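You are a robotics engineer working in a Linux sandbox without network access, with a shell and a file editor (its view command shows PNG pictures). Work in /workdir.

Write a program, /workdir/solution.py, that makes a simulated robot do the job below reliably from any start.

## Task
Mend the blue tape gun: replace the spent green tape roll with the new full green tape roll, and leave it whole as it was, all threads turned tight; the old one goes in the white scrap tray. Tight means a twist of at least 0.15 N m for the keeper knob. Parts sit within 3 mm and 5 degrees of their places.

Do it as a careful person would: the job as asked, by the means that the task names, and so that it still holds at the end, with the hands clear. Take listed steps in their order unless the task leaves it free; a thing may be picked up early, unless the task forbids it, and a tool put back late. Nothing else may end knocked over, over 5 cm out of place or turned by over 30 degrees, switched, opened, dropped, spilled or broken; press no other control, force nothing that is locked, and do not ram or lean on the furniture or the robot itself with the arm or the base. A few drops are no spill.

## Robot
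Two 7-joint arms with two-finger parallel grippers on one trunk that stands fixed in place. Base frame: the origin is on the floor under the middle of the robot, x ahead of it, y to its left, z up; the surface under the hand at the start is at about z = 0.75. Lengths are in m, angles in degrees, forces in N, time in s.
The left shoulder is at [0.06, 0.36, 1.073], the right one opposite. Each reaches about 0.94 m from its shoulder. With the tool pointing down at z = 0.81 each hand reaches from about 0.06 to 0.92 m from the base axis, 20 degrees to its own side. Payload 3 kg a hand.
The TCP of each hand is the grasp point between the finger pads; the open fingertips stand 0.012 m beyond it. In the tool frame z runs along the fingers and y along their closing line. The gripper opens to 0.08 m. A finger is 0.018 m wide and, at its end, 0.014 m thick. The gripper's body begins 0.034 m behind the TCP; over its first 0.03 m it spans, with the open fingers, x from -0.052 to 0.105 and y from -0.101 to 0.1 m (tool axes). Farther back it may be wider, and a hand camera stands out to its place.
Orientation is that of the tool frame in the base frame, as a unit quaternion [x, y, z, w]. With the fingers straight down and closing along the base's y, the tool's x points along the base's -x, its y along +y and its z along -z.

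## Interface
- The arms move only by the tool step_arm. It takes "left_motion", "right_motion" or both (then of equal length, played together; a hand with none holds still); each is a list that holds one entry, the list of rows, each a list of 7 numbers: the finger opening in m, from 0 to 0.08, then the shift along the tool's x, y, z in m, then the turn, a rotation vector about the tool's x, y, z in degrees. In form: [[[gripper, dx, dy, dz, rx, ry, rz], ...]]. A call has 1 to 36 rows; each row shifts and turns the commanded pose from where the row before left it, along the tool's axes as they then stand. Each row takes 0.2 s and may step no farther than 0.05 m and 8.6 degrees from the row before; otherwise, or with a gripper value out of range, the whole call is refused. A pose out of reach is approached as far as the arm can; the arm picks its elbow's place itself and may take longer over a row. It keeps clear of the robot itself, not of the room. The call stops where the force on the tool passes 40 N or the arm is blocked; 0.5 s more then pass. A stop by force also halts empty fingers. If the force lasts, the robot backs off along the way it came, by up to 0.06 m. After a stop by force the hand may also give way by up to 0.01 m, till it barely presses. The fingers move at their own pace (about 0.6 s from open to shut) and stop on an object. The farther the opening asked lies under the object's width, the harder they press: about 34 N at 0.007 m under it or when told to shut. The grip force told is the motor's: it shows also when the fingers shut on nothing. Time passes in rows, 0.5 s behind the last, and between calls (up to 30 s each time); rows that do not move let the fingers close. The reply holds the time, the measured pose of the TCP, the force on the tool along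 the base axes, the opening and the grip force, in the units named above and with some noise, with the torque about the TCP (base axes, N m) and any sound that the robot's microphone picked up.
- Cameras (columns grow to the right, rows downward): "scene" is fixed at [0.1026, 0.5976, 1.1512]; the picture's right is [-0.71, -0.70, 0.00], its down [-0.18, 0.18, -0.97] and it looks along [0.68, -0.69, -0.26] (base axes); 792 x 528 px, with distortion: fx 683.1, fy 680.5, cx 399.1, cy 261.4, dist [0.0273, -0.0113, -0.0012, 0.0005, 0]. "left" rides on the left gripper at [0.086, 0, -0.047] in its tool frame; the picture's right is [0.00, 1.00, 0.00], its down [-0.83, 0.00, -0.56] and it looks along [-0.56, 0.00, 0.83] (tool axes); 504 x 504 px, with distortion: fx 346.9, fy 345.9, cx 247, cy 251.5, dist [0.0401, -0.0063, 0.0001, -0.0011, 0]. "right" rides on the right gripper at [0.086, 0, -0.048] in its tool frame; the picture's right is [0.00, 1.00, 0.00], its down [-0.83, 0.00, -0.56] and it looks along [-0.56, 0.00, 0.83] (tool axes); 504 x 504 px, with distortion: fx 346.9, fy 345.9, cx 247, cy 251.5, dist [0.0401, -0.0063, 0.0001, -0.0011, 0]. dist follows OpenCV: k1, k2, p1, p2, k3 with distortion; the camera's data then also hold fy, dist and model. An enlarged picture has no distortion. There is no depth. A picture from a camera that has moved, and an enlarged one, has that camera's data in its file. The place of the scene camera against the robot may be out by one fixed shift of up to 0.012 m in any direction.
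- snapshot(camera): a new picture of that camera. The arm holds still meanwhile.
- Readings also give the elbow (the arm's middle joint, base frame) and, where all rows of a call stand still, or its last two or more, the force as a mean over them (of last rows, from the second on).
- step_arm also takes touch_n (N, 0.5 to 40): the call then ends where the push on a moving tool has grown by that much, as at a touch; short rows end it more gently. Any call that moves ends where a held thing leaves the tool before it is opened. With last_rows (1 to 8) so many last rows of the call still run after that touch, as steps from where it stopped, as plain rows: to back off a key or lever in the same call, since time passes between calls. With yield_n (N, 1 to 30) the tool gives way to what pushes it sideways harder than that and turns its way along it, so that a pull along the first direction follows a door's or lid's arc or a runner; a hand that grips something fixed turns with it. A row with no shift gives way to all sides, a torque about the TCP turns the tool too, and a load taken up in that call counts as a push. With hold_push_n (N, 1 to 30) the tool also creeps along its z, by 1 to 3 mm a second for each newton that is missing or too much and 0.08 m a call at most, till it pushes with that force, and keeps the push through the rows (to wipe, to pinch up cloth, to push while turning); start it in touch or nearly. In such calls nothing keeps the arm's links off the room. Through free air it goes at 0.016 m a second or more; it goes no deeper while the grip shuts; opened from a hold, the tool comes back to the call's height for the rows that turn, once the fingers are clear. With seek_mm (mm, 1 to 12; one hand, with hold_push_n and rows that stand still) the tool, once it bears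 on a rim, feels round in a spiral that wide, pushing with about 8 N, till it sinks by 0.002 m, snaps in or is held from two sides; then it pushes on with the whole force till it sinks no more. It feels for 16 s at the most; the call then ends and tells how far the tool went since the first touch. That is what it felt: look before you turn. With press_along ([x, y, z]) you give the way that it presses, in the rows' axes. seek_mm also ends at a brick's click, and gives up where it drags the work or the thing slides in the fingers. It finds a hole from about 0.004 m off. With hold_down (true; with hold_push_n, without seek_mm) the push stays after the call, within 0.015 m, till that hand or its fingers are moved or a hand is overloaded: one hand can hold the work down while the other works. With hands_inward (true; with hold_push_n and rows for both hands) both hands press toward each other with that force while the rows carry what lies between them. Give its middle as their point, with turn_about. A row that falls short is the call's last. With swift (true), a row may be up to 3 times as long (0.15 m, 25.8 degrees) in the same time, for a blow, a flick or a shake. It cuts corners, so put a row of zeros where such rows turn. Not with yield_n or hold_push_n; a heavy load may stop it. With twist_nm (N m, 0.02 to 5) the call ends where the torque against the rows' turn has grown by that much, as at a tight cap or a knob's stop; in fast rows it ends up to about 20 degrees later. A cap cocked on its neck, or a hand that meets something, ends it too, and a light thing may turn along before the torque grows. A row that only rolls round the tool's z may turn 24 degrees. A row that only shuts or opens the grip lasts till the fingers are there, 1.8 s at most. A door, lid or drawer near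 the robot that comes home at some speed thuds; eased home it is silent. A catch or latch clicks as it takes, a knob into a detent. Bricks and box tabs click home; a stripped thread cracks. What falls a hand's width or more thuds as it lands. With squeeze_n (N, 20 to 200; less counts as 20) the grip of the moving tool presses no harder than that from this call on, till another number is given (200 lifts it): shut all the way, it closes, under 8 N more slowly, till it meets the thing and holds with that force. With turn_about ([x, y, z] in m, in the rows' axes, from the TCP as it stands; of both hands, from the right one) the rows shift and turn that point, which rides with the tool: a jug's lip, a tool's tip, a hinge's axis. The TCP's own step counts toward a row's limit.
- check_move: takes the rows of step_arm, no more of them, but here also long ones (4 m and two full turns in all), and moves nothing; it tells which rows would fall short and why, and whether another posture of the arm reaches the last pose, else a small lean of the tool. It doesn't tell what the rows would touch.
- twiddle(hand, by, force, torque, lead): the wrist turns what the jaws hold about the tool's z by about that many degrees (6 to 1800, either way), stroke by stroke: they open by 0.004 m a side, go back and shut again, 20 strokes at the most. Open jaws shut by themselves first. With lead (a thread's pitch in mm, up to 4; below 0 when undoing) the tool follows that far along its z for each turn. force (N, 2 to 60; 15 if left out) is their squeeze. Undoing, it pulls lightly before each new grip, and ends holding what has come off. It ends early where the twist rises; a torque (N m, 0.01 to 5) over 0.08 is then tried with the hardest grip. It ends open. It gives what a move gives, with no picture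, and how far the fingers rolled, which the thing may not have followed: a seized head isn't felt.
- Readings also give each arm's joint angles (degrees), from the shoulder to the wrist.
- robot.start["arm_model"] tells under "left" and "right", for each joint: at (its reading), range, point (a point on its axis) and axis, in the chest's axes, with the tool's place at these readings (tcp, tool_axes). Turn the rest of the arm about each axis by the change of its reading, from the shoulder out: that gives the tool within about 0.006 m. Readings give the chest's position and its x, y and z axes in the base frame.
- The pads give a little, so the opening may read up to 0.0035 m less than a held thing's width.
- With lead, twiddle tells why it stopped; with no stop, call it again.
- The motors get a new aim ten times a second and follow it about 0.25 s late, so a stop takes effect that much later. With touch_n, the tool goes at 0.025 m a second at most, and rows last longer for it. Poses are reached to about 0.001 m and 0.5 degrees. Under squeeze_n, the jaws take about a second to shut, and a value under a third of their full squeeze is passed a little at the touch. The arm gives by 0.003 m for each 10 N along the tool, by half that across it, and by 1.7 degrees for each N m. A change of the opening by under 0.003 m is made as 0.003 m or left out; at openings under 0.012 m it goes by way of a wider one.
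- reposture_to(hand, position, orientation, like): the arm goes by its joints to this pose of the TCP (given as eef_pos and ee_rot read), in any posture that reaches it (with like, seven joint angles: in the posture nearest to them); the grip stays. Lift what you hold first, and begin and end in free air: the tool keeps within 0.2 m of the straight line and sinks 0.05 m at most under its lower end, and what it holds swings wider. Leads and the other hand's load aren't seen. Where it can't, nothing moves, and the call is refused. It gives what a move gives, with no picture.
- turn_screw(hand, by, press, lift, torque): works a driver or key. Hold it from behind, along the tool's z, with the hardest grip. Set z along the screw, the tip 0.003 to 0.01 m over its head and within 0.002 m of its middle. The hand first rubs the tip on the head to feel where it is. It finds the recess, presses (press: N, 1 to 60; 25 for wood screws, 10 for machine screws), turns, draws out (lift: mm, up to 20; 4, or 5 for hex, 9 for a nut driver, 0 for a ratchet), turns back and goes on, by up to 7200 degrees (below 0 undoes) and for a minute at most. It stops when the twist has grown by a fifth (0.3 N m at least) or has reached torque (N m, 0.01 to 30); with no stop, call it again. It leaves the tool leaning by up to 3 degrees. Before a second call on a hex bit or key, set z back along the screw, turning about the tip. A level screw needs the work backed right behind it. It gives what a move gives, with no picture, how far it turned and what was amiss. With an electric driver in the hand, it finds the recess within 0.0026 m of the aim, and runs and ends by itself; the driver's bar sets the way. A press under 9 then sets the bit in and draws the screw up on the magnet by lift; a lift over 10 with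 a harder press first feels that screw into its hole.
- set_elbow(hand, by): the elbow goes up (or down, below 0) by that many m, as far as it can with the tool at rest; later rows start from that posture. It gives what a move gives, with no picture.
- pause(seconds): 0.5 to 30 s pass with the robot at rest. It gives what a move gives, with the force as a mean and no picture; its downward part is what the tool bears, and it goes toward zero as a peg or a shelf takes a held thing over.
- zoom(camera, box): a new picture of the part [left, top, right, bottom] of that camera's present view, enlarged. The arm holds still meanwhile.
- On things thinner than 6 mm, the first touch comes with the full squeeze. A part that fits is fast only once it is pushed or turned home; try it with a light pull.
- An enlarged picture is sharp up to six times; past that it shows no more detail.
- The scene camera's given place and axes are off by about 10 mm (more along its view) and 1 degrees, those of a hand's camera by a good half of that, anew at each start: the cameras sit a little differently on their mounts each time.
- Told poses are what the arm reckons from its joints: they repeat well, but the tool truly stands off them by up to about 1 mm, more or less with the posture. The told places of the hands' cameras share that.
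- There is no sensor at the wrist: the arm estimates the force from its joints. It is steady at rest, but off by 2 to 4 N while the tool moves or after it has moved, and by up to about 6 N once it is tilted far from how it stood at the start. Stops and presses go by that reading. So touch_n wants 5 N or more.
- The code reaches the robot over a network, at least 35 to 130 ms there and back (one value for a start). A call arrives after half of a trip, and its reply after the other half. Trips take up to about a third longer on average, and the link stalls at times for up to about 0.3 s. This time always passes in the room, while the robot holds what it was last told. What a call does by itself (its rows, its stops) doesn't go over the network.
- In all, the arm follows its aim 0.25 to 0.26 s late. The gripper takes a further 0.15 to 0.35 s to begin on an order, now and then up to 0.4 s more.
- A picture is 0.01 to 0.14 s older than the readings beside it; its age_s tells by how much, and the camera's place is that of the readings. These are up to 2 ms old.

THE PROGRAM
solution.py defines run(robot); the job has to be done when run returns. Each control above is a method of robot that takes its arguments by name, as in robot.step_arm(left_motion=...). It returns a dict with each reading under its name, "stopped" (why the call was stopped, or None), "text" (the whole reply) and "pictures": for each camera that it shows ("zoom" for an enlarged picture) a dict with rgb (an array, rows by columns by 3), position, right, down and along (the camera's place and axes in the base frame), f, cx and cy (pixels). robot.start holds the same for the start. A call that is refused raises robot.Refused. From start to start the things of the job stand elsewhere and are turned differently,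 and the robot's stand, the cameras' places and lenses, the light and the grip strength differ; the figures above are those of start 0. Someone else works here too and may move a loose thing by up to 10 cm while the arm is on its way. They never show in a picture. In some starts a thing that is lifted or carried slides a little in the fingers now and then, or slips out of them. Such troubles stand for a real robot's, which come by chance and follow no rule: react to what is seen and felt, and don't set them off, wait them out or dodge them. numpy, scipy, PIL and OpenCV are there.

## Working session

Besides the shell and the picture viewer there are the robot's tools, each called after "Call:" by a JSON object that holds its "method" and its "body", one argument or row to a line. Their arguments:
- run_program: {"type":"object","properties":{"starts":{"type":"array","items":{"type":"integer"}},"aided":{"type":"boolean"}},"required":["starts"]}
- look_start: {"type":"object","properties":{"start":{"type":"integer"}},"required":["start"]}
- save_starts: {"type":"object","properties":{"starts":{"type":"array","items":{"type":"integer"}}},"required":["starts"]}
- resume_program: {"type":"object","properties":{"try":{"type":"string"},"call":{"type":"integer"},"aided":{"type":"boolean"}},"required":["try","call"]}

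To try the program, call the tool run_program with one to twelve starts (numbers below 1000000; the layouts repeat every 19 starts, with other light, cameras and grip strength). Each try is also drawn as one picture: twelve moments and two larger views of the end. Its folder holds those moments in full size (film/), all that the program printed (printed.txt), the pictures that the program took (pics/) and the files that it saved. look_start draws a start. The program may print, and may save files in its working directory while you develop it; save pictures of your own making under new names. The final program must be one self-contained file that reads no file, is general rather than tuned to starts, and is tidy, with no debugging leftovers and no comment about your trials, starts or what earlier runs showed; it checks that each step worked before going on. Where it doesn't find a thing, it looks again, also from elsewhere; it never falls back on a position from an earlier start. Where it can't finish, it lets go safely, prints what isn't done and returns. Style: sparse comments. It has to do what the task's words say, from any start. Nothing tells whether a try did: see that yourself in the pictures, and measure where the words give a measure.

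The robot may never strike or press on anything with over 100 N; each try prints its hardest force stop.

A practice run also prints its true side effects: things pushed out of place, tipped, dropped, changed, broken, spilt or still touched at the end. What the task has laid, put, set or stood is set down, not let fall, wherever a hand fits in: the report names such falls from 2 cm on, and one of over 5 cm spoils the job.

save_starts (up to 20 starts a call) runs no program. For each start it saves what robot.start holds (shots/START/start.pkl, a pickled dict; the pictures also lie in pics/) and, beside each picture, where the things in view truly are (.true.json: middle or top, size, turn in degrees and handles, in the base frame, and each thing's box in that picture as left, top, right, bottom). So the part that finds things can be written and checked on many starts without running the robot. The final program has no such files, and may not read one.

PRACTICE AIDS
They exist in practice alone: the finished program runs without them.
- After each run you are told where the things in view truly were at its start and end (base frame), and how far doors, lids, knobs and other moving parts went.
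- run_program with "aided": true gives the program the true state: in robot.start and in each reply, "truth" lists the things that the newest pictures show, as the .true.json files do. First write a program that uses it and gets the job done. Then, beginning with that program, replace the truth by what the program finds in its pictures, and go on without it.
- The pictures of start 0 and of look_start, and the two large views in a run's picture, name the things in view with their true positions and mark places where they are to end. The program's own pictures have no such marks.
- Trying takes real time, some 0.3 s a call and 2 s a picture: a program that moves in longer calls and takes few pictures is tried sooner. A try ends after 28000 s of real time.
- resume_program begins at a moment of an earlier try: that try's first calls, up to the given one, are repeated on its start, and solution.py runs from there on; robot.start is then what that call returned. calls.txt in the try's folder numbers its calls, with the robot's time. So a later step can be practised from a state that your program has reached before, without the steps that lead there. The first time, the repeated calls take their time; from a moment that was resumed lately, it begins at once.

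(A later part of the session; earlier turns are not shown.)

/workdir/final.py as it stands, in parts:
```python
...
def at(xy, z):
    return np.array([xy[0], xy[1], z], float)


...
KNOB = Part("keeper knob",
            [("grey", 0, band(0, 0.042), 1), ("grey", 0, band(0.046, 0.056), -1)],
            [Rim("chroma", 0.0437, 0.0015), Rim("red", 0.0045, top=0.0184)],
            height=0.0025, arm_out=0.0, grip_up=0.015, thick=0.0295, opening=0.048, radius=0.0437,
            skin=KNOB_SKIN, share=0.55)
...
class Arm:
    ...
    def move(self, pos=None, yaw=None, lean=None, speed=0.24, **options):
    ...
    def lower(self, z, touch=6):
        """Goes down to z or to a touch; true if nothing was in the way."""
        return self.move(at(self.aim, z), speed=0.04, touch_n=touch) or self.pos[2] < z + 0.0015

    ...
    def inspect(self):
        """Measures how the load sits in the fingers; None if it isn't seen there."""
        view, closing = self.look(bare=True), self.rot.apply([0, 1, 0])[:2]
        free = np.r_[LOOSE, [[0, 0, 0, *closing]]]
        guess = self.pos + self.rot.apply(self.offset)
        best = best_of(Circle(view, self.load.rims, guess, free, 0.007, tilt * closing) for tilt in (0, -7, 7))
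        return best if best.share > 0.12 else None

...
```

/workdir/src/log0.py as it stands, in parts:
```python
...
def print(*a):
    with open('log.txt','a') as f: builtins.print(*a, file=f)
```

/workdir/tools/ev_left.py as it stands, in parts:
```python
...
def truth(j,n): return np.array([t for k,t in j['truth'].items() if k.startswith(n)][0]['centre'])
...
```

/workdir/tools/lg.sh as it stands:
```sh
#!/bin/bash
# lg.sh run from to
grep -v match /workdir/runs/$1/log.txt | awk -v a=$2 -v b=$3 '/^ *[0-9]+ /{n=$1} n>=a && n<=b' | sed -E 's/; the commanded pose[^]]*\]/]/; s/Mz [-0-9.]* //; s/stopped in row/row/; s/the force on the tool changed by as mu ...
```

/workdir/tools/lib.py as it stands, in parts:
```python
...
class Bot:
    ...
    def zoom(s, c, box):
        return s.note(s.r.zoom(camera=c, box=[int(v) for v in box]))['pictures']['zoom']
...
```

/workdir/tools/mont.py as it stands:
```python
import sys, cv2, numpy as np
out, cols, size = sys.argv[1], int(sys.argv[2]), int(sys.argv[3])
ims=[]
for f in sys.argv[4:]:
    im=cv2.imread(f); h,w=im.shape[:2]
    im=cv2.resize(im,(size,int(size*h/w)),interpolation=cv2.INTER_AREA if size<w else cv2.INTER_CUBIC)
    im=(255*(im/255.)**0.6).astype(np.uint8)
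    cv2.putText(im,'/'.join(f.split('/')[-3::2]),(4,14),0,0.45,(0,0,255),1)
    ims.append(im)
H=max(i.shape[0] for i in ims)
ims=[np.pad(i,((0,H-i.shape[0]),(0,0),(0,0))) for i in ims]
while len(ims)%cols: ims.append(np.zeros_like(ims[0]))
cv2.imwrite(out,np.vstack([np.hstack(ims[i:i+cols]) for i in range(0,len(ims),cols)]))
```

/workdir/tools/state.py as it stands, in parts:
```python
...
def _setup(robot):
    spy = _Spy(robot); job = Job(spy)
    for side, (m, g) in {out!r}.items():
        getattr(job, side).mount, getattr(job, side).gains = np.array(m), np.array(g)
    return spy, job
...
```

```bash
cd /workdir && cd runs/034_start121/pics && python3 /workdir/tools/mont.py /workdir/view/a121.png 4 380 138_right.png 144_right.png 146_right.png 154_right.png 157_right.png 167_right.png 171_right.png 173_right.png 185_right.png 187_right.png 189_right.png 192_right.png 194_right.png 201_right.png 223_right.png 233_right.png; cd /workdir; tools/lg.sh 035_start121 44 80 260
```

```text
 44 r twid t=231.1 [ 0.6147 -0.2049 0.8415] F [ 1.2 -0.7 0.1] gap 0.0296 20.8 J-33,38,49,119,-43,43,-197 {'by': -1800, 'force': 20, 'lead': -1.25} ['fingers rolled: -510.0', 'strokes: 4', 'stopped: it has come off its thread and is still held'] [unscrew]
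 45 r step t=232.3 [ 0.6148 -0.2049 0.8415] F [ 1.1 -0.7 0. ] gap 0.0296 21.3 J-33,38,49,119,-43,43,-197 [unscrew]
 46 r step t=233.9 [ 0.6148 -0.2051 0.8849] F [ 0.6 -0.1 0.2] gap 0.0 14.4 J-37,34,54,120,-38,46,-200 ['row 6 (right hand): the held thing left the tool] [unscrew]
 47 r step t=235.6 [ 0.6148 -0.2052 0.885 ] F [ 0.7 -0.1 -0.1] gap 0.0452 0.1 J-37,34,55,120,-38,46,-200 [put_aside/carry/still_holds/let_go]
 48 r step t=240.4 [ 0.6156 -0.2051 0.8776] F [ 1.5 -2. 0.6] gap 0.0484 0.0 J-12,23,27,121,-17,39,-64 [pick_knob/pick]
 49 look right [pick_knob/pick] B[.653 -.137 .792]0@-90 F[.762 .246 .774]0 K[.642 -.273 .789]50@-4 S[.615 -.205 .788]0 W[.566 -.391 .767]0
 circle chroma [ 0.6341 -0.2682 0.7264] share 0.34 slant 0.0
 circle chroma [ 0.6348 -0.2692 0.7369] share 0.33 slant 9.9
 circle chroma [ 0.636 -0.27 0.7419] share 0.30 slant 19.8
 circle chroma [ 0.6245 -0.2906 0.8147] share 0.29 slant 36.4
 circle chroma [ 0.6346 -0.2661 0.7404] share 0.40 slant 11.2
 circle chroma [ 0.6357 -0.2726 0.7868] share 0.26 slant 22.8
 circle chroma [ 0.6354 -0.2701 0.7515] share 0.31 slant 11.0
 50 l step t=242.6 [ 0.66 -0.022 0.7888] F [-1.1 0. -1.8] gap 0.08 0.0 J20,49,12,91,1,35,-61 [pick_knob/lay_knob_flat/release_gun]
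 51 l step t=244.4 [ 0.6601 -0.0217 0.885 ] F [-0.7 1.4 -2.8] gap 0.08 0.1 J19,39,14,94,1,43,-60 [pick_knob/lay_knob_flat/release_gun]
 52 l step t=248.0 [0.4793 0.3815 1.049 ] F [-2.7 -1.6 1.3] gap 0.08 0.1 J-0,-21,-3,144,-1,56,-2 [pick_knob/lay_knob_flat/release_gun]
 53 r step t=248.8 [ 0.6145 -0.2051 0.8849] F [ 0.9 -0.8 -0.3] gap 0.0484 0.1 J-12,22,28,121,-17,40,-64 [pick_knob/lay_knob_flat]
 54 r step t=251.8 [ 0.557 -0.2216 0.9501] F [-0.2 -2.2 0.2] gap 0.08 0.0 J-6,5,22,133,-2,43,2 [pick_knob/lay_knob_flat]
 55 look right [pick_knob/lay_knob_flat] B[.653 -.137 .792]0@-90 F[.762 .246 .774]0 K[.642 -.273 .789]50@-4 S[.615 -.205 .788]0 W[.566 -.391 .767]0
 56 r step t=254.8 [ 0.5754 -0.1598 0.9494] F [-1. -2. 0.2] gap 0.08 0.0 J3,10,19,125,-5,45,74 [pick_knob/lay_knob_flat]
 57 look right [pick_knob/lay_knob_flat] B[.653 -.137 .792]0@-90 F[.762 .246 .774]0 K[.642 -.273 .789]50@-4 S[.615 -.205 .788]0 W[.566 -.391 .767]0
 58 r step t=259.4 [ 0.6052 -0.2647 0.9505] F [-0.2 -1.4 0.5] gap 0.08 0.1 J-18,11,29,125,-8,46,-65 [pick_knob/lay_knob_flat]
 59 look right [pick_knob/lay_knob_flat] B[.653 -.137 .792]0@-90 F[.762 .246 .774]0 K[.642 -.273 .789]50@-4 S[.615 -.205 .788]0 W[.566 -.391 .767]0
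 pose 3 0.0437 [ 0.6179 -0.2063 0.8234] slant 24 way 178 share 0.82 score 0.995
 circle chroma [ 0.6174 -0.21 0.8241] share 0.32 slant 23.2
 circle chroma [ 0.618 -0.2002 0.8306] share 0.34 slant 22.7
 circle chroma [ 0.6193 -0.2068 0.8294] share 0.28 slant 19.7
 60 r step t=264.1 [ 0.5448 -0.2047 0.9989] F [ 0.6 -1.1 0.7] gap 0.08 0.1 J-10,-2,28,132,1,50,17 [pick_knob/lay_knob_flat/locate/search]
 61 look right [pick_knob/lay_knob_flat/locate/search] B[.653 -.137 .792]0@-90 F[.762 .246 .774]0 K[.642 -.273 .789]50@-4 S[.615 -.205 .788]0 W[.566 -.391 .767]0
 62 r step t=266.0 [ 0.5402 -0.1401 1.08 ] F [-0.2 -1.7 0.7] gap 0.08 0.0 J-7,-4,31,122,2,62,23 [pick_knob/lay_knob_flat/locate/search]
 63 look right [pick_knob/lay_knob_flat/locate/search] B[.653 -.137 .792]0@-90 F[.762 .246 .774]0 K[.642 -.273 .789]50@-4 S[.615 -.205 .788]0 W[.566 -.391 .767]0
 circle chroma [ 0.8844 -0.3193 0.7561] share 0.13 slant 0.0
 64 r step t=268.5 [ 0.3202 -0.1514 1.0793] F [ 0.7 -0.5 0.4] gap 0.08 0.2 J7,-45,28,153,21,70,20 [pick_knob/lay_knob_flat/locate/search]
 65 look right [pick_knob/lay_knob_flat/locate/search] B[.653 -.137 .792]0@-90 F[.762 .246 .774]0 K[.642 -.273 .789]50@-4 S[.615 -.205 .788]0 W[.566 -.391 .767]0
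 circle chroma [ 0.6719 -0.0327 0.7777] share 0.09 slant 0.0
 66 r step t=271.4 [ 0.5007 -0.4001 1.0799] F [ 1.1 -0.9 0.7] gap 0.08 0.0 J-14,-19,8,137,3,62,-8 [pick_knob/lay_knob_flat/locate/search]
 67 look right [pick_knob/lay_knob_flat/locate/search] B[.653 -.137 .792]0@-90 F[.762 .246 .774]0 K[.642 -.273 .789]50@-4 S[.615 -.205 .788]0 W[.566 -.391 .767]0
 circle chroma [ 0.6863 -0.5683 0.7002] share 0.11 slant 0.0
 68 r step t=274.1 [ 0.6997 -0.1998 1.0795] F [-1.2 -0.3 1.7] gap 0.08 0.2 J-2,20,18,91,-7,70,18 [pick_knob/lay_knob_flat/locate/search]
 69 look right [pick_knob/lay_knob_flat/locate/search] B[.653 -.137 .792]0@-90 F[.762 .246 .774]0 K[.642 -.273 .789]50@-4 S[.615 -.205 .788]0 W[.566 -.391 .767]0
 circle chroma [ 0.9677 -0.1641 0.7387] share 0.39 slant 0.0
 70 r step t=277.2 [ 0.4201 -0.4605 1.0498] F [ 1.3 -1.8 -0.2] gap 0.08 0.2 J-18,-30,2,151,2,58,-17 [pick_knob/lay_knob_flat/locate/search]
 71 l step t=279.6 [0.3194 0.202 1.079 ] F [-0.4 -0.7 -0.9] gap 0.08 0.0 J16,-48,14,158,11,69,21 [pick_knob/lay_knob_flat/locate/search]
 72 look left [pick_knob/lay_knob_flat/locate/search] B[.653 -.137 .792]0@-90 F[.762 .246 .774]0 K[.642 -.273 .789]50@-4 S[.615 -.205 .788]0 W[.566 -.391 .767]0
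 circle chroma [0.5747 0.3569 0.7699] share 0.17 slant 0.0
 73 l step t=282.1 [0.5399 0.2813 1.0793] F [-1.4 -0.3 0.5] gap 0.08 0.0 J4,-11,5,130,1,61,8 [pick_knob/lay_knob_flat/locate/search]
 74 look left [pick_knob/lay_knob_flat/locate/search] B[.653 -.137 .792]0@-90 F[.762 .246 .774]0 K[.642 -.273 .789]50@-4 S[.615 -.205 .788]0 W[.566 -.391 .767]0
 circle chroma [0.7825 0.2441 0.7877] share 0.30 slant 0.0
 75 l step t=284.4 [0.6994 0.3015 1.0792] F [-0.9 -0.4 0.6] gap 0.08 0.1 J2,16,3,96,-1,68,6 [pick_knob/lay_knob_flat/locate/search]
 76 look left [pick_knob/lay_knob_flat/locate/search] B[.653 -.137 .792]0@-90 F[.762 .246 .774]0 K[.642 -.273 .789]50@-4 S[.615 -.205 .788]0 W[.566 -.391 .767]0
 circle chroma [0.9607 0.4365 0.7762] share 0.03 slant 0.0
 77 l step t=287.3 [0.4996 0.5505 1.0783] F [-0.2 -0.6 -1.5] gap 0.08 0.1 J-12,-12,-11,131,-2,61,-22 [pick_knob/lay_knob_flat/locate/search]
 78 look left [pick_knob/lay_knob_flat/locate/search] B[.653 -.137 .792]0@-90 F[.762 .246 .774]0 K[.642 -.273 .789]50@-4 S[.615 -.205 .788]0 W[.566 -.391 .767]0
 circle chroma [0.6676 0.4531 0.7719] share 0.20 slant 0.0
 79 r step t=288.4 [ 0.4203 -0.4603 1.0501] F [-0.2 -1.1 0.5] gap 0.08 0.1 J-18,-30,2,151,2,58,-17 [withdraw]
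 80 l step t=290.4 [0.4793 0.3806 1.049 ] F [-1.3 2.2 1. ] gap 0.08 0.0 J-4,-21,1,144,1,57,-3 [withdraw]
```

View /workdir/view/a121.png

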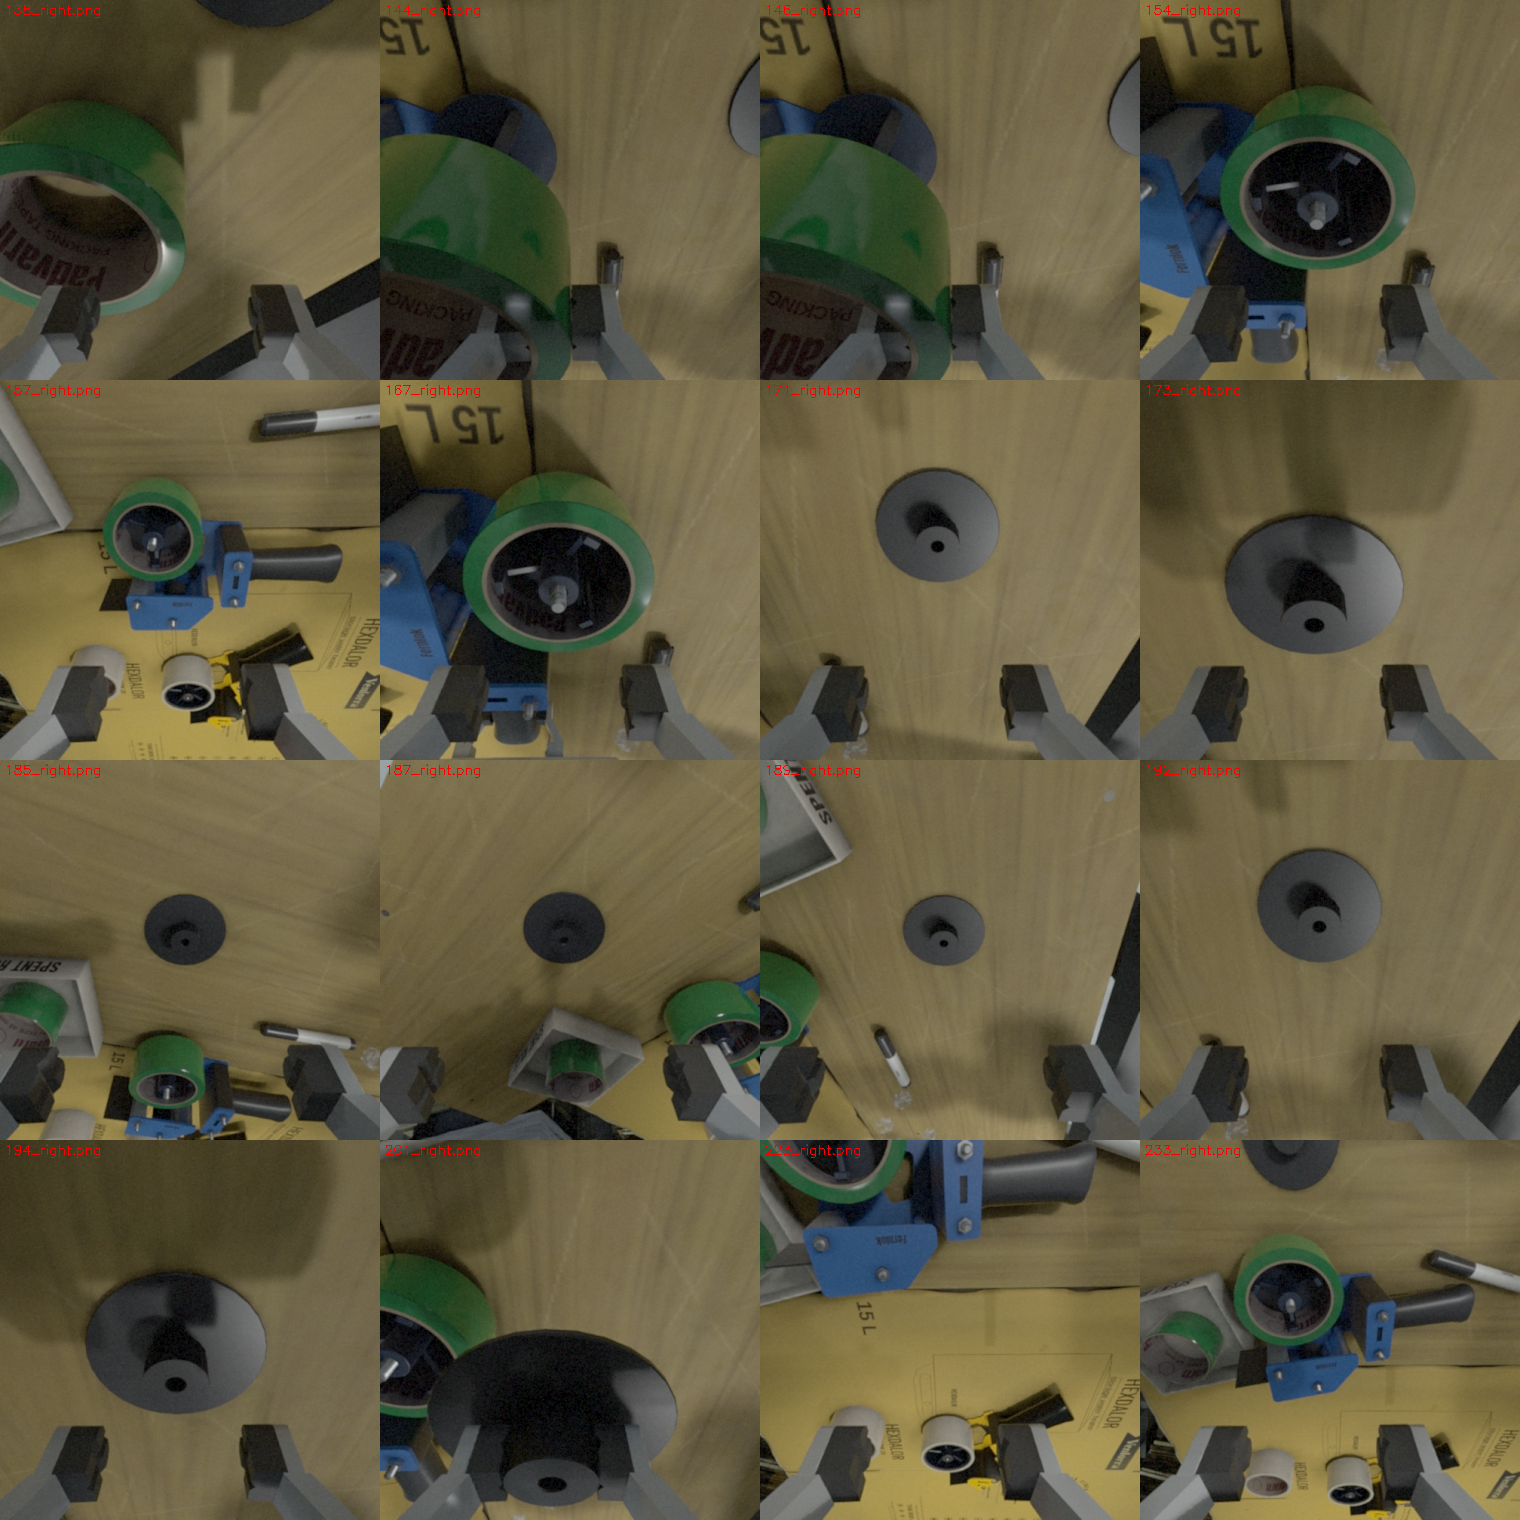

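```bash
cd /workdir && cat build.sh; ls exp; cat tools/state.py; cat > exp/peek.py <<'EOF'
def run(robot):
    print(robot.start['text'])
    for c in ('right', 'scene'):
        r = robot.snapshot(camera=c)
        for t in r.get('truth') or []:
            if t['name'].split()[0] in ('keeper', 'full', 'blue'): print(c, {k: v for k, v in t.items() if k in ('name', 'centre', 'tilt', 'yaw')})
    robot.zoom(camera='scene', box=[400, 200, 700, 400])
EOF
./build.sh dev exp/peek.py
```

```text
#!/bin/sh
cd /workdir
cat src/head.py src/vision.py src/things.py src/motion.py src/job.py > final.py
if [ "$1" = final ]; then cp final.py solution.py; else cat final.py src/dev.py $2 > solution.py; fi
python -m py_compile solution.py && wc -l solution.py
a.py
b.py
b0.py
c.py
c0.py
d.py
d0.py
k.py
k0.py
t.py
import sys, json, glob
run=sys.argv[1]; out={}
for f in sorted(glob.glob(f'/workdir/runs/{run}/d*.json')):
    j=json.load(open(f)); out[j['side']]=(j['extra']['mount'],j['extra']['gains'])
print(f'''
def _setup(robot):
    spy = _Spy(robot); job = Job(spy)
    for side, (m, g) in {out!r}.items():
        getattr(job, side).mount, getattr(job, side).gains = np.array(m), np.array(g)
    return spy, job
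''')
1240 solution.py
```

Call:
{"method": "resume_program", "body": {
  "try": "034_start121",
  "call": 181,
  "aided": true
}}

```text
start 121: the program ran to its end; ended at 454 s after 3 calls; force stops 0; side effects: rg knob is still touched; picture: runs/036_start121/film.png
truly, at the start (base frame, m): blue tape gun middle [0.655, -0.132, 0.792], turned -89.0 degrees; full green tape roll middle [0.762, 0.246, 0.774], turned 145.0 degrees; keeper knob middle [0.618, -0.2, 0.822], turned -89.0 degrees; spent green tape roll middle [0.618, -0.2, 0.787], turned -89.0 degrees; white scrap tray top [0.566, -0.391, 0.754], turned -75.0 degrees; white scrap tray middle [0.566, -0.391, 0.767], turned -75.0 degrees; ball of used tape middle [0.582, 0.175, 0.762], turned -40.0 degrees; ball of used tape middle [0.528, 0.085, 0.762], turned 10.0 degrees; ball of used tape middle [0.502, 0.235, 0.762], turned -90.0 degrees; empty tape core middle [0.538, 0.34, 0.774], turned -50.0 degrees; marker pen middle [0.515, -0.03, 0.759], turned -86.0 degrees; tape middle [0.843, -0.326, 0.774], turned to 0.0 degrees (shut 0.0, open 75.0); tape middle [0.845, -0.338, 0.774], turned to 0.0 degrees (shut 0.0, open 75.0); tape middle [0.844, -0.313, 0.774], turned to 0.0 degrees (shut 0.0, open 75.0); tape middle [0.857, -0.292, 0.774], turned to 0.0 degrees (shut 0.0, open 75.0); tape middle [0.867, -0.284, 0.774], turned to 0.0 degrees (shut 0.0, open 75.0)
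truly, at the end (base frame, m): blue tape gun middle [0.653, -0.135, 0.792], turned -90.0 degrees; full green tape roll middle [0.615, -0.202, 0.787], turned 109.0 degrees; keeper knob middle [0.615, -0.203, 0.83], turned -164.0 degrees; spent green tape roll middle [0.572, -0.392, 0.778], turned -89.0 degrees; white scrap tray middle [0.566, -0.391, 0.767], turned -75.0 degrees; marker pen middle [0.515, -0.03, 0.759], turned -86.0 degrees; empty tape core middle [0.538, 0.34, 0.774], turned -50.0 degrees; tape gun brake nut middle [0.907, -0.169, 0.801], turned to 0.0 degrees (shut 0.0, open 180.0); nearly used up tape roll middle [0.907, -0.169, 0.782], turned -90.0 degrees; tape gun hub middle [0.907, -0.169, 0.775], turned to -0.0 degrees (shut 0.0, open 360.0); tape gun middle [0.881, -0.071, 0.78], turned -48.0 degrees; spare tape roll middle [0.888, -0.324, 0.774], turned -90.0 degrees; ball of used tape middle [0.528, 0.085, 0.762], turned 10.0 degrees; ball of used tape middle [0.502, 0.235, 0.762], turned -90.0 degrees; half used brown tape roll middle [0.547, 0.595, 0.774], turned -90.0 degrees; tape gun guide middle [0.947, -0.074, 0.782], turned to -0.0 degrees (shut 0.0, open 45.0)
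truly, parts that move: tape turns from 0 (shut) to 75 (open) degrees: 0 at the start, 0 to 0 on the way, 0 at the end; tape turns from 0 (shut) to 75 (open) degrees: 0 at the start, 0 to 0 on the way, 0 at the end; tape turns from 0 (shut) to 75 (open) degrees: 0 at the start, 0 to 0 on the way, 0 at the end; tape turns from 0 (shut) to 75 (open) degrees: 0 at the start, 0 to 0 on the way, 0 at the end; tape turns from 0 (shut) to 75 (open) degrees: 0 at the start, 0 to 0 on the way, 0 at the end; tape turns from 0 (shut) to 75 (open) degrees: 0 at the start, 0 to 0 on the way, 0 at the end; tape turns from 0 (shut) to 75 (open) degrees: 0 at the start, 0 to 0 on the way, 0 at the end; tape turns from 0 (shut) to 75 (open) degrees: 0 at the start, 0 to 0 on the way, 0 at the end
t: 453.2
left_eef_pos: [0.4827, 0.3799, 1.0511]
left_ee_rot: [-0.001, 1.0, -0.002, -0.003]
left_contact_force: [-0.7, -1.5, 0.1]
left_wrist_torque: [0.12, -0.01, -0.04]
left_finger_gap: 0.0796
left_finger_force: 0.0
left_joint angles: [-10.1, -20.2, 7.1, 143.0, 3.1, 57.5, -5.1]
left_elbow: [0.0301, 0.344, 1.3979]
right_eef_pos: [0.6151, -0.2035, 0.8423]
right_ee_rot: [0.714, -0.7, 0.0, -0.001]
right_contact_force: [-0.1, -1.4, 1.3]
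right_wrist_torque: [0.04, -0.04, 0.18]
right_finger_gap: 0.0285
right_finger_force: 21.3
right_joint angles: [-46.2, 53.5, 65.8, 116.8, -62.5, 55.6, -37.2]
right_elbow: [0.3039, -0.506, 1.2341]
right joints allow a turn about the tool's z of: [230.0, -170.0]
chest position: [-0.0, -0.0, 1.0729]
chest axes: [[1.0, 0.0, 0.0], [0.0, 1.0, 0.0], [0.0, 0.0, 1.0]]
stopped in row 3 (right hand): the force on the tool changed by as much as was asked; the commanded pose now lies on the row's line, as far along as the tool got
right {'name': 'blue tape gun', 'centre': [0.653, -0.135, 0.792], 'yaw': -90.0, 'tilt': 0}
right {'name': 'full green tape roll', 'centre': [0.615, -0.202, 0.787], 'yaw': 109.0, 'tilt': 0}
right {'name': 'keeper knob', 'centre': [0.615, -0.203, 0.83], 'yaw': -164.0, 'tilt': 0}
scene {'name': 'blue tape gun', 'centre': [0.653, -0.135, 0.792], 'yaw': -90.0, 'tilt': 0}
scene {'name': 'full green tape roll', 'centre': [0.615, -0.202, 0.787], 'yaw': 109.0, 'tilt': 0}
scene {'name': 'keeper knob', 'centre': [0.615, -0.203, 0.83], 'yaw': -164.0, 'tilt': 0}
```

Call:
{"method": "resume_program", "body": {
  "try": "034_start121",
  "call": 182,
  "aided": true
}}

```text
start 121: the program ran to its end; ended at 471 s after 3 calls; force stops 0; side effects: rg knob is still touched; picture: runs/037_start121/film.png
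truly, at the start (base frame, m): blue tape gun middle [0.655, -0.132, 0.792], turned -89.0 degrees; full green tape roll middle [0.762, 0.246, 0.774], turned 145.0 degrees; keeper knob middle [0.618, -0.2, 0.822], turned -89.0 degrees; spent green tape roll middle [0.618, -0.2, 0.787], turned -89.0 degrees; white scrap tray top [0.566, -0.391, 0.754], turned -75.0 degrees; white scrap tray middle [0.566, -0.391, 0.767], turned -75.0 degrees; ball of used tape middle [0.582, 0.175, 0.762], turned -40.0 degrees; ball of used tape middle [0.528, 0.085, 0.762], turned 10.0 degrees; ball of used tape middle [0.502, 0.235, 0.762], turned -90.0 degrees; empty tape core middle [0.538, 0.34, 0.774], turned -50.0 degrees; marker pen middle [0.515, -0.03, 0.759], turned -86.0 degrees; tape middle [0.843, -0.326, 0.774], turned to 0.0 degrees (shut 0.0, open 75.0); tape middle [0.845, -0.338, 0.774], turned to 0.0 degrees (shut 0.0, open 75.0); tape middle [0.844, -0.313, 0.774], turned to 0.0 degrees (shut 0.0, open 75.0); tape middle [0.857, -0.292, 0.774], turned to 0.0 degrees (shut 0.0, open 75.0); tape middle [0.867, -0.284, 0.774], turned to 0.0 degrees (shut 0.0, open 75.0)
truly, at the end (base frame, m): blue tape gun middle [0.654, -0.135, 0.792], turned -86.0 degrees; full green tape roll middle [0.62, -0.204, 0.787], turned 112.0 degrees; keeper knob middle [0.62, -0.205, 0.829], turned -164.0 degrees; spent green tape roll middle [0.572, -0.392, 0.778], turned -89.0 degrees; white scrap tray middle [0.566, -0.391, 0.767], turned -75.0 degrees; marker pen middle [0.515, -0.03, 0.759], turned -86.0 degrees; empty tape core middle [0.538, 0.34, 0.774], turned -50.0 degrees; tape gun brake nut middle [0.907, -0.169, 0.801], turned to 0.0 degrees (shut 0.0, open 180.0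); nearly used up tape roll middle [0.907, -0.169, 0.782], turned -90.0 degrees; tape gun hub middle [0.907, -0.169, 0.775], turned to -0.0 degrees (shut 0.0, open 360.0); spare tape roll middle [0.888, -0.324, 0.774], turned -90.0 degrees; tape gun middle [0.881, -0.071, 0.78], turned -48.0 degrees; ball of used tape middle [0.528, 0.085, 0.762], turned 10.0 degrees; ball of used tape middle [0.502, 0.235, 0.762], turned -90.0 degrees; half used brown tape roll middle [0.547, 0.595, 0.774], turned -90.0 degrees; tape gun guide middle [0.947, -0.074, 0.782], turned to -0.0 degrees (shut 0.0, open 45.0)
truly, parts that move: tape turns from 0 (shut) to 75 (open) degrees: 0 at the start, 0 to 0 on the way, 0 at the end; tape turns from 0 (shut) to 75 (open) degrees: 0 at the start, 0 to 0 on the way, 0 at the end; tape turns from 0 (shut) to 75 (open) degrees: 0 at the start, 0 to 0 on the way, 0 at the end; tape turns from 0 (shut) to 75 (open) degrees: 0 at the start, 0 to 0 on the way, 0 at the end; tape turns from 0 (shut) to 75 (open) degrees: 0 at the start, 0 to 0 on the way, 0 at the end; tape gun brake nut turns from 0 (shut) to 180 (open) degrees: 0 at the start, 0 to 0 on the way, 0 at the end; tape gun hub turns from 0 (shut) to 360 (open) degrees: -0 at the start, -0 to -0 on the way, -0 at the end; tape gun guide turns from 0 (shut) to 45 (open) degrees: -0 at the start, -0 to -0 on the way, -0 at the end
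t: 470.2
left_eef_pos: [0.4826, 0.3801, 1.0512]
left_ee_rot: [-0.001, 1.0, -0.002, -0.003]
left_contact_force: [-0.6, -0.6, -1.1]
left_mean force: [-1.15, -1.01, -0.27]
left_wrist_torque: [0.06, 0.03, -0.11]
left_finger_gap: 0.0796
left_finger_force: 0.1
left_joint angles: [-10.1, -20.2, 7.0, 143.0, 3.1, 57.5, -5.1]
left_elbow: [0.03, 0.3439, 1.398]
right_eef_pos: [0.6198, -0.2057, 0.8418]
right_ee_rot: [0.715, -0.7, -0.001, -0.003]
right_contact_force: [2.6, 1.8, 8.8]
right_mean force: [-0.78, -2.24, 8.34]
right_wrist_torque: [0.06, 0.25, 0.02]
right_finger_gap: 0.0285
right_finger_force: 20.8
right_joint angles: [-45.1, 52.2, 64.1, 116.2, -60.7, 54.2, -38.7]
right_elbow: [0.305, -0.5, 1.238]
right joints allow a turn about the tool's z of: [230.0, -170.0]
the right tool went since the first touch: [0.0049, -0.0023, -0.0004]
chest position: [-0.0001, 0.0001, 1.0729]
chest axes: [[1.0, 0.0, 0.0001], [0.0, 1.0, -0.0001], [-0.0001, 0.0001, 1.0]]
right {'name': 'blue tape gun', 'centre': [0.654, -0.135, 0.792], 'yaw': -86.0, 'tilt': 0}
right {'name': 'full green tape roll', 'centre': [0.62, -0.204, 0.787], 'yaw': 112.0, 'tilt': 0}
right {'name': 'keeper knob', 'centre': [0.62, -0.205, 0.829], 'yaw': -164.0, 'tilt': 0}
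scene {'name': 'blue tape gun', 'centre': [0.654, -0.135, 0.792], 'yaw': -86.0, 'tilt': 0}
scene {'name': 'full green tape roll', 'centre': [0.62, -0.204, 0.787], 'yaw': 112.0, 'tilt': 0}
scene {'name': 'keeper knob', 'centre': [0.62, -0.205, 0.829], 'yaw': -164.0, 'tilt': 0}
```

Call:
{"method": "resume_program", "body": {
  "try": "034_start121",
  "call": 183,
  "aided": true
}}

```text
start 121: the program ran to its end; ended at 472 s after 3 calls; force stops 0; side effects: rg knob is still touched; picture: runs/038_start121/film.png
truly, at the start (base frame, m): blue tape gun middle [0.655, -0.132, 0.792], turned -89.0 degrees; full green tape roll middle [0.762, 0.246, 0.774], turned 145.0 degrees; keeper knob middle [0.618, -0.2, 0.822], turned -89.0 degrees; spent green tape roll middle [0.618, -0.2, 0.787], turned -89.0 degrees; white scrap tray top [0.566, -0.391, 0.754], turned -75.0 degrees; white scrap tray middle [0.566, -0.391, 0.767], turned -75.0 degrees; ball of used tape middle [0.582, 0.175, 0.762], turned -40.0 degrees; ball of used tape middle [0.528, 0.085, 0.762], turned 10.0 degrees; ball of used tape middle [0.502, 0.235, 0.762], turned -90.0 degrees; empty tape core middle [0.538, 0.34, 0.774], turned -50.0 degrees; marker pen middle [0.515, -0.03, 0.759], turned -86.0 degrees; tape middle [0.843, -0.326, 0.774], turned to 0.0 degrees (shut 0.0, open 75.0); tape middle [0.845, -0.338, 0.774], turned to 0.0 degrees (shut 0.0, open 75.0); tape middle [0.844, -0.313, 0.774], turned to 0.0 degrees (shut 0.0, open 75.0); tape middle [0.857, -0.292, 0.774], turned to 0.0 degrees (shut 0.0, open 75.0); tape middle [0.867, -0.284, 0.774], turned to 0.0 degrees (shut 0.0, open 75.0)
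truly, at the end (base frame, m): blue tape gun middle [0.645, -0.151, 0.812], turned -79.0 degrees; full green tape roll middle [0.619, -0.222, 0.829], turned 120.0 degrees; keeper knob middle [0.62, -0.21, 0.87], turned -165.0 degrees; spent green tape roll middle [0.572, -0.392, 0.778], turned -89.0 degrees; white scrap tray middle [0.566, -0.391, 0.767], turned -75.0 degrees; marker pen middle [0.515, -0.03, 0.759], turned -86.0 degrees; empty tape core middle [0.538, 0.34, 0.774], turned -50.0 degrees; tape gun brake nut middle [0.907, -0.169, 0.801], turned to 0.0 degrees (shut 0.0, open 180.0); nearly used up tape roll middle [0.907, -0.169, 0.782], turned -90.0 degrees; tape gun hub middle [0.907, -0.169, 0.775], turned to -0.0 degrees (shut 0.0, open 360.0); spare tape roll middle [0.888, -0.324, 0.774], turned -90.0 degrees; tape gun middle [0.881, -0.071, 0.78], turned -48.0 degrees; ball of used tape middle [0.502, 0.235, 0.762], turned -90.0 degrees; ball of used tape middle [0.528, 0.085, 0.762], turned 10.0 degrees; half used brown tape roll middle [0.547, 0.595, 0.774], turned -90.0 degrees; tape gun guide middle [0.947, -0.074, 0.782], turned to -0.0 degrees (shut 0.0, open 45.0)
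truly, parts that move: tape turns from 0 (shut) to 75 (open) degrees: 0 at the start, 0 to 0 on the way, 0 at the end; tape turns from 0 (shut) to 75 (open) degrees: 0 at the start, 0 to 0 on the way, 0 at the end; tape turns from 0 (shut) to 75 (open) degrees: 0 at the start, 0 to 0 on the way, 0 at the end; tape turns from 0 (shut) to 75 (open) degrees: 0 at the start, 0 to 0 on the way, 0 at the end; tape turns from 0 (shut) to 75 (open) degrees: 0 at the start, 0 to 0 on the way, 0 at the end; tape gun brake nut turns from 0 (shut) to 180 (open) degrees: 0 at the start, 0 to 0 on the way, 0 at the end; tape gun hub turns from 0 (shut) to 360 (open) degrees: -0 at the start, -0 to -0 on the way, -0 at the end; tape gun guide turns from 0 (shut) to 45 (open) degrees: -0 at the start, -0 to -0 on the way, -0 at the end
t: 472.0
left_eef_pos: [0.4829, 0.3799, 1.051]
left_ee_rot: [-0.001, 1.0, -0.002, -0.003]
left_contact_force: [-0.8, -1.0, -0.7]
left_wrist_torque: [0.1, 0.0, -0.12]
left_finger_gap: 0.0796
left_finger_force: 0.0
left_joint angles: [-10.1, -20.2, 7.0, 143.0, 3.1, 57.5, -5.1]
left_elbow: [0.0301, 0.344, 1.3979]
right_eef_pos: [0.6195, -0.209, 0.8819]
right_ee_rot: [0.713, -0.701, 0.0, 0.002]
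right_contact_force: [0.6, -1.1, -5.5]
right_wrist_torque: [0.06, 0.1, 0.03]
right_finger_gap: 0.0285
right_finger_force: 21.3
right_joint angles: [-48.0, 48.5, 68.5, 116.8, -56.1, 57.2, -40.8]
right_elbow: [0.2889, -0.5, 1.2601]
right joints allow a turn about the tool's z of: [190.0, -170.0]
chest position: [0.0002, -0.0, 1.0729]
chest axes: [[1.0, 0.0, -0.0002], [0.0, 1.0, 0.0], [0.0002, 0.0, 1.0]]
right {'name': 'blue tape gun', 'centre': [0.645, -0.152, 0.812], 'yaw': -79.0, 'tilt': 18}
right {'name': 'full green tape roll', 'centre': [0.619, -0.222, 0.829], 'yaw': 120.0, 'tilt': 18}
right {'name': 'keeper knob', 'centre': [0.619, -0.21, 0.87], 'yaw': -165.0, 'tilt': 18}
scene {'name': 'blue tape gun', 'centre': [0.645, -0.152, 0.812], 'yaw': -79.0, 'tilt': 18}
scene {'name': 'full green tape roll', 'centre': [0.619, -0.222, 0.829], 'yaw': 120.0, 'tilt': 18}
scene {'name': 'keeper knob', 'centre': [0.62, -0.21, 0.87], 'yaw': -165.0, 'tilt': 18}
```

```bash
cd /workdir && grep -l "left the tool" runs/*/log.txt | while read f; do echo "$f: $(grep "left the tool" $f | sed -E 's/^ *([0-9]+) ([lr]) .*t=([0-9.]+) (\[[^]]*\]).*\[([a-z_\/]+)\]$/\1 \2 \4 \5/' | paste -sd';')"; done | cut -c1-330; grep -h "sits_square" runs/03[0-3]*/log.txt | grep -v look | grep -v step | awk '{print}' | head -40; cd runs/035_start121; python3 /workdir/tools/mont.py /workdir/view/b121.png 3 500 d049_right.png d055_right.png d057_right.png d059_right.png d061_right.png d063_right.png
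```

```text
runs/010_start25/log.txt: 72 r [ 0.4158 -0.2899  0.8856] remove_knob/put_aside/carry
runs/016_start41/log.txt: 68 r [ 0.5924 -0.2204  0.8837] scrap_spent_roll/carry
runs/019_start41/log.txt: 66 r [ 0.4103 -0.0497  0.8856] stand_up/put_aside/set_down
runs/020_start41/log.txt: 186 r [ 0.4137 -0.0575  0.8837] stand_up/put_aside/carry;220 r [ 0.6644 -0.2277  0.8584] stand_up/tip_over;280 r [ 0.4523 -0.1087  0.9501] stand_up/tip_over
runs/028_start19/log.txt: 196 r [ 0.6919 -0.0868  0.8656] refit_knob/tighten/sight/sight_hub
runs/028_start41/log.txt: 202 r [ 0.3769 -0.1832  0.8215] refit_knob/put_aside/set_down
runs/032_start104/log.txt: 48 r [ 0.5746 -0.2091  0.8847] remove_knob/put_aside/carry;61 r [ 0.5554 -0.2103  0.798 ] remove_knob/put_aside/set_down
runs/032_start106/log.txt: 106 l [0.784  0.1893 0.8835] mount_full_roll/stand_up/pick;130 l [0.805  0.2464 0.8555] mount_full_roll/stand_up/pick
runs/032_start109/log.txt: 110 l [0.6941 0.2362 0.8863] mount_full_roll/stand_up/pick
runs/035_start121/log.txt: 46 r [ 0.6148 -0.2051  0.8849] remove_knob/unscrew
       sits_square False [ 0.0068 -0.0375 -0.0138]
       sits_square True [-0.     -0.0429 -0.0112]
       sits_square True [-0.0019  0.0007  0.0147]
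       sits_square True [-0.0005 -0.0397 -0.0063]
       sits_square True [ 0.0008 -0.0437 -0.0079]
       sits_square True [ 0.0012 -0.0001  0.0148]
       sits_square False [ 0.0005 -0.0381 -0.0076]
       sits_square True [-0.0016 -0.0397 -0.0062]
       sits_square True [-0.0001 -0.0444 -0.0069]
       sits_square True [-0.0016 -0.0001  0.0161]
       sits_square True [-0.0007 -0.0382 -0.0086]
       sits_square True [-0.0001 -0.0435 -0.0087]
       sits_square True [-0.0007  0.001   0.0133]
       sits_square True [-0.001  -0.0402 -0.0052]
       sits_square True [-0.0003 -0.0443 -0.007 ]
       sits_square True [-0.0008 -0.0002  0.0148]
       sits_square True [-0.0011 -0.0381 -0.0073]
       sits_square True [-0.0001 -0.0429 -0.0085]
       sits_square True [-0.0001  0.0011  0.0145]
       sits_square True [ 0.0003 -0.039  -0.006 ]
       sits_square True [ 0.0016 -0.0432 -0.0123]
       sits_square True [-0.0013  0.0005  0.0163]
       sits_square True [ 0.0001 -0.0394 -0.0075]
       sits_square True [ 0.0006 -0.0442 -0.0094]
       sits_square False [ 0.0014 -0.0005  0.0155]
       sits_square True [-0.0002  0.0001  0.0144]
       sits_square True [-0.0009 -0.0386 -0.0073]
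       sits_square True [-0.0005 -0.0432 -0.0107]
       sits_square True [-0.0007  0.0005  0.0119]
       sits_square True [-0.0014 -0.0388 -0.0077]
       sits_square True [-0.0004 -0.0434 -0.0076]
       sits_square True [-0.0009  0.0011  0.0153]
       sits_square True [ 0.0009 -0.0385 -0.0077]
       sits_square True [ 0.0008 -0.0425 -0.0097]
       sits_square True [-0.0018  0.0007  0.016 ]
       sits_square True [-0.0006 -0.0385 -0.0087]
       sits_square True [-0.0005 -0.0431 -0.0082]
       sits_square True [-0.0012  0.0007  0.0153]
       sits_square True [-0.0023 -0.0388 -0.0055]
       sits_square True [-0.0016 -0.0437 -0.0066]
```

View /workdir/view/b121.png

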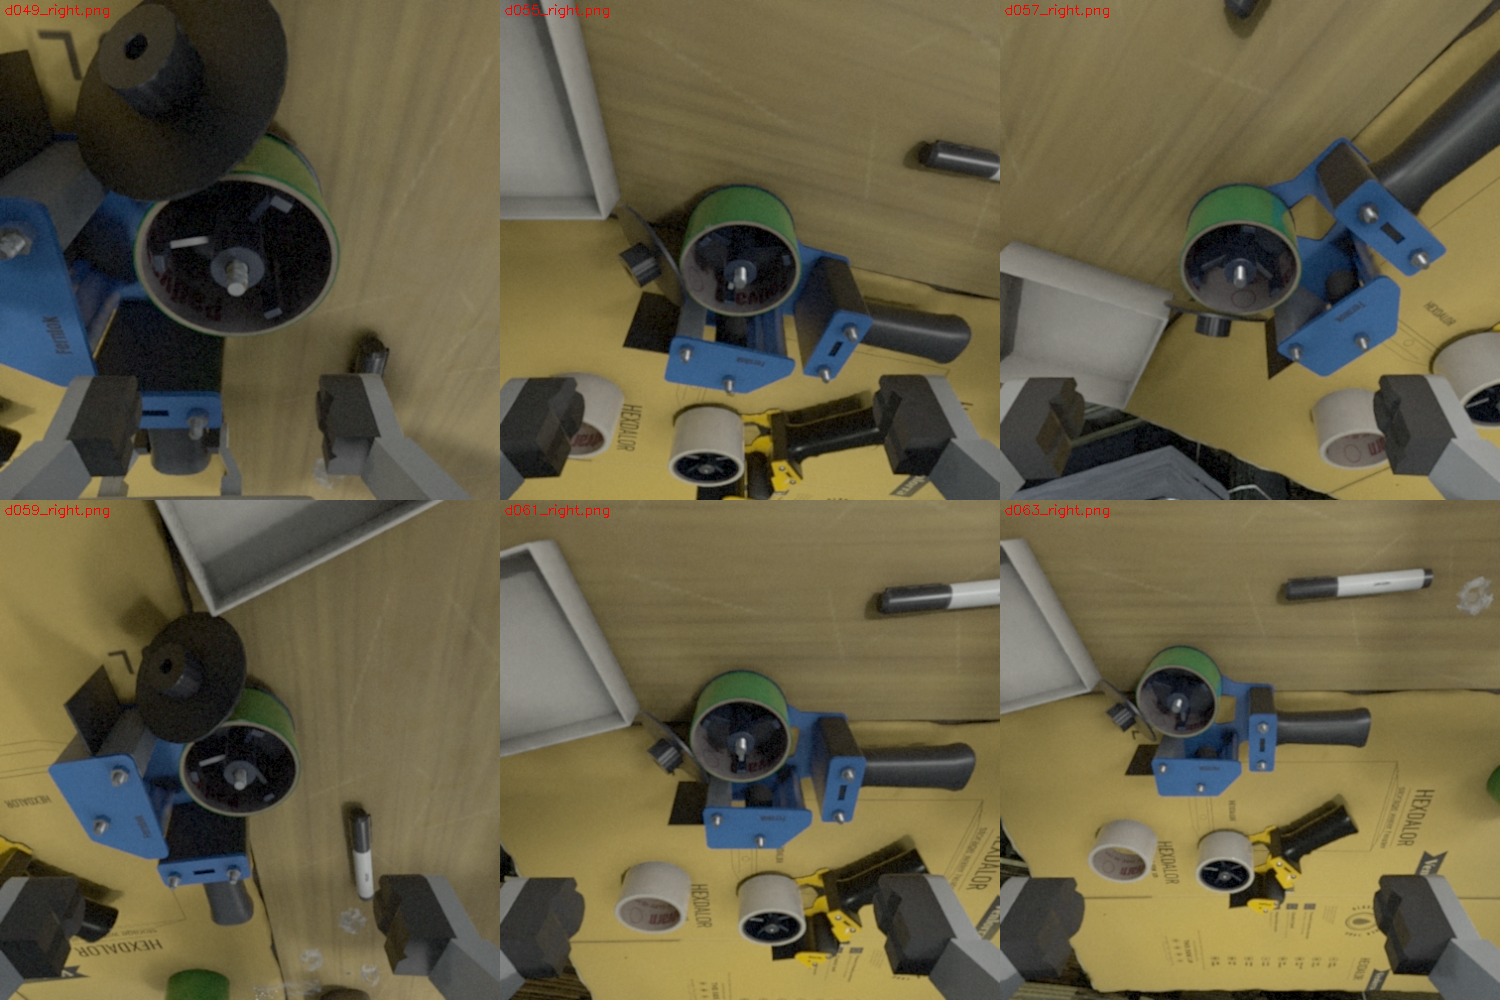

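```bash
cd /workdir && python3 tools/state.py 035_start121 > exp/s121.py && cat exp/s121.py > exp/e.py && cat >> exp/e.py <<'EOF'
def run(robot):
    spy, job = _setup(robot)
    arm = job.right
    arm.grip = 0.0; arm.load = KNOB; arm.offset = np.array([0, 0, 0.015])
    p0 = arm.pos.copy()
    def insp(tag):
        h = arm.inspect()
        print(tag, 'tcp', arm.pos, 'disc', None if h is None else (h.centre, round(h.slant, 1), round(h.share, 2)), 'truth', spy.truth['keeper knob']['centre'], spy.truth['keeper knob']['tilt'], spy.truth['full green tape roll']['centre'])
    insp('above')
    for d in (0.007, 0.004, 0.003, 0.002, 0.001, 0):
        arm.move(p0 + (d, 0, 0), speed=0.05)
        arm.lower(0.825)
        insp(f'off {d}')
        arm.move(at(arm.aim, p0[2]), speed=0.05)
EOF
./build.sh dev exp/e.py
```

```text
1254 solution.py
```

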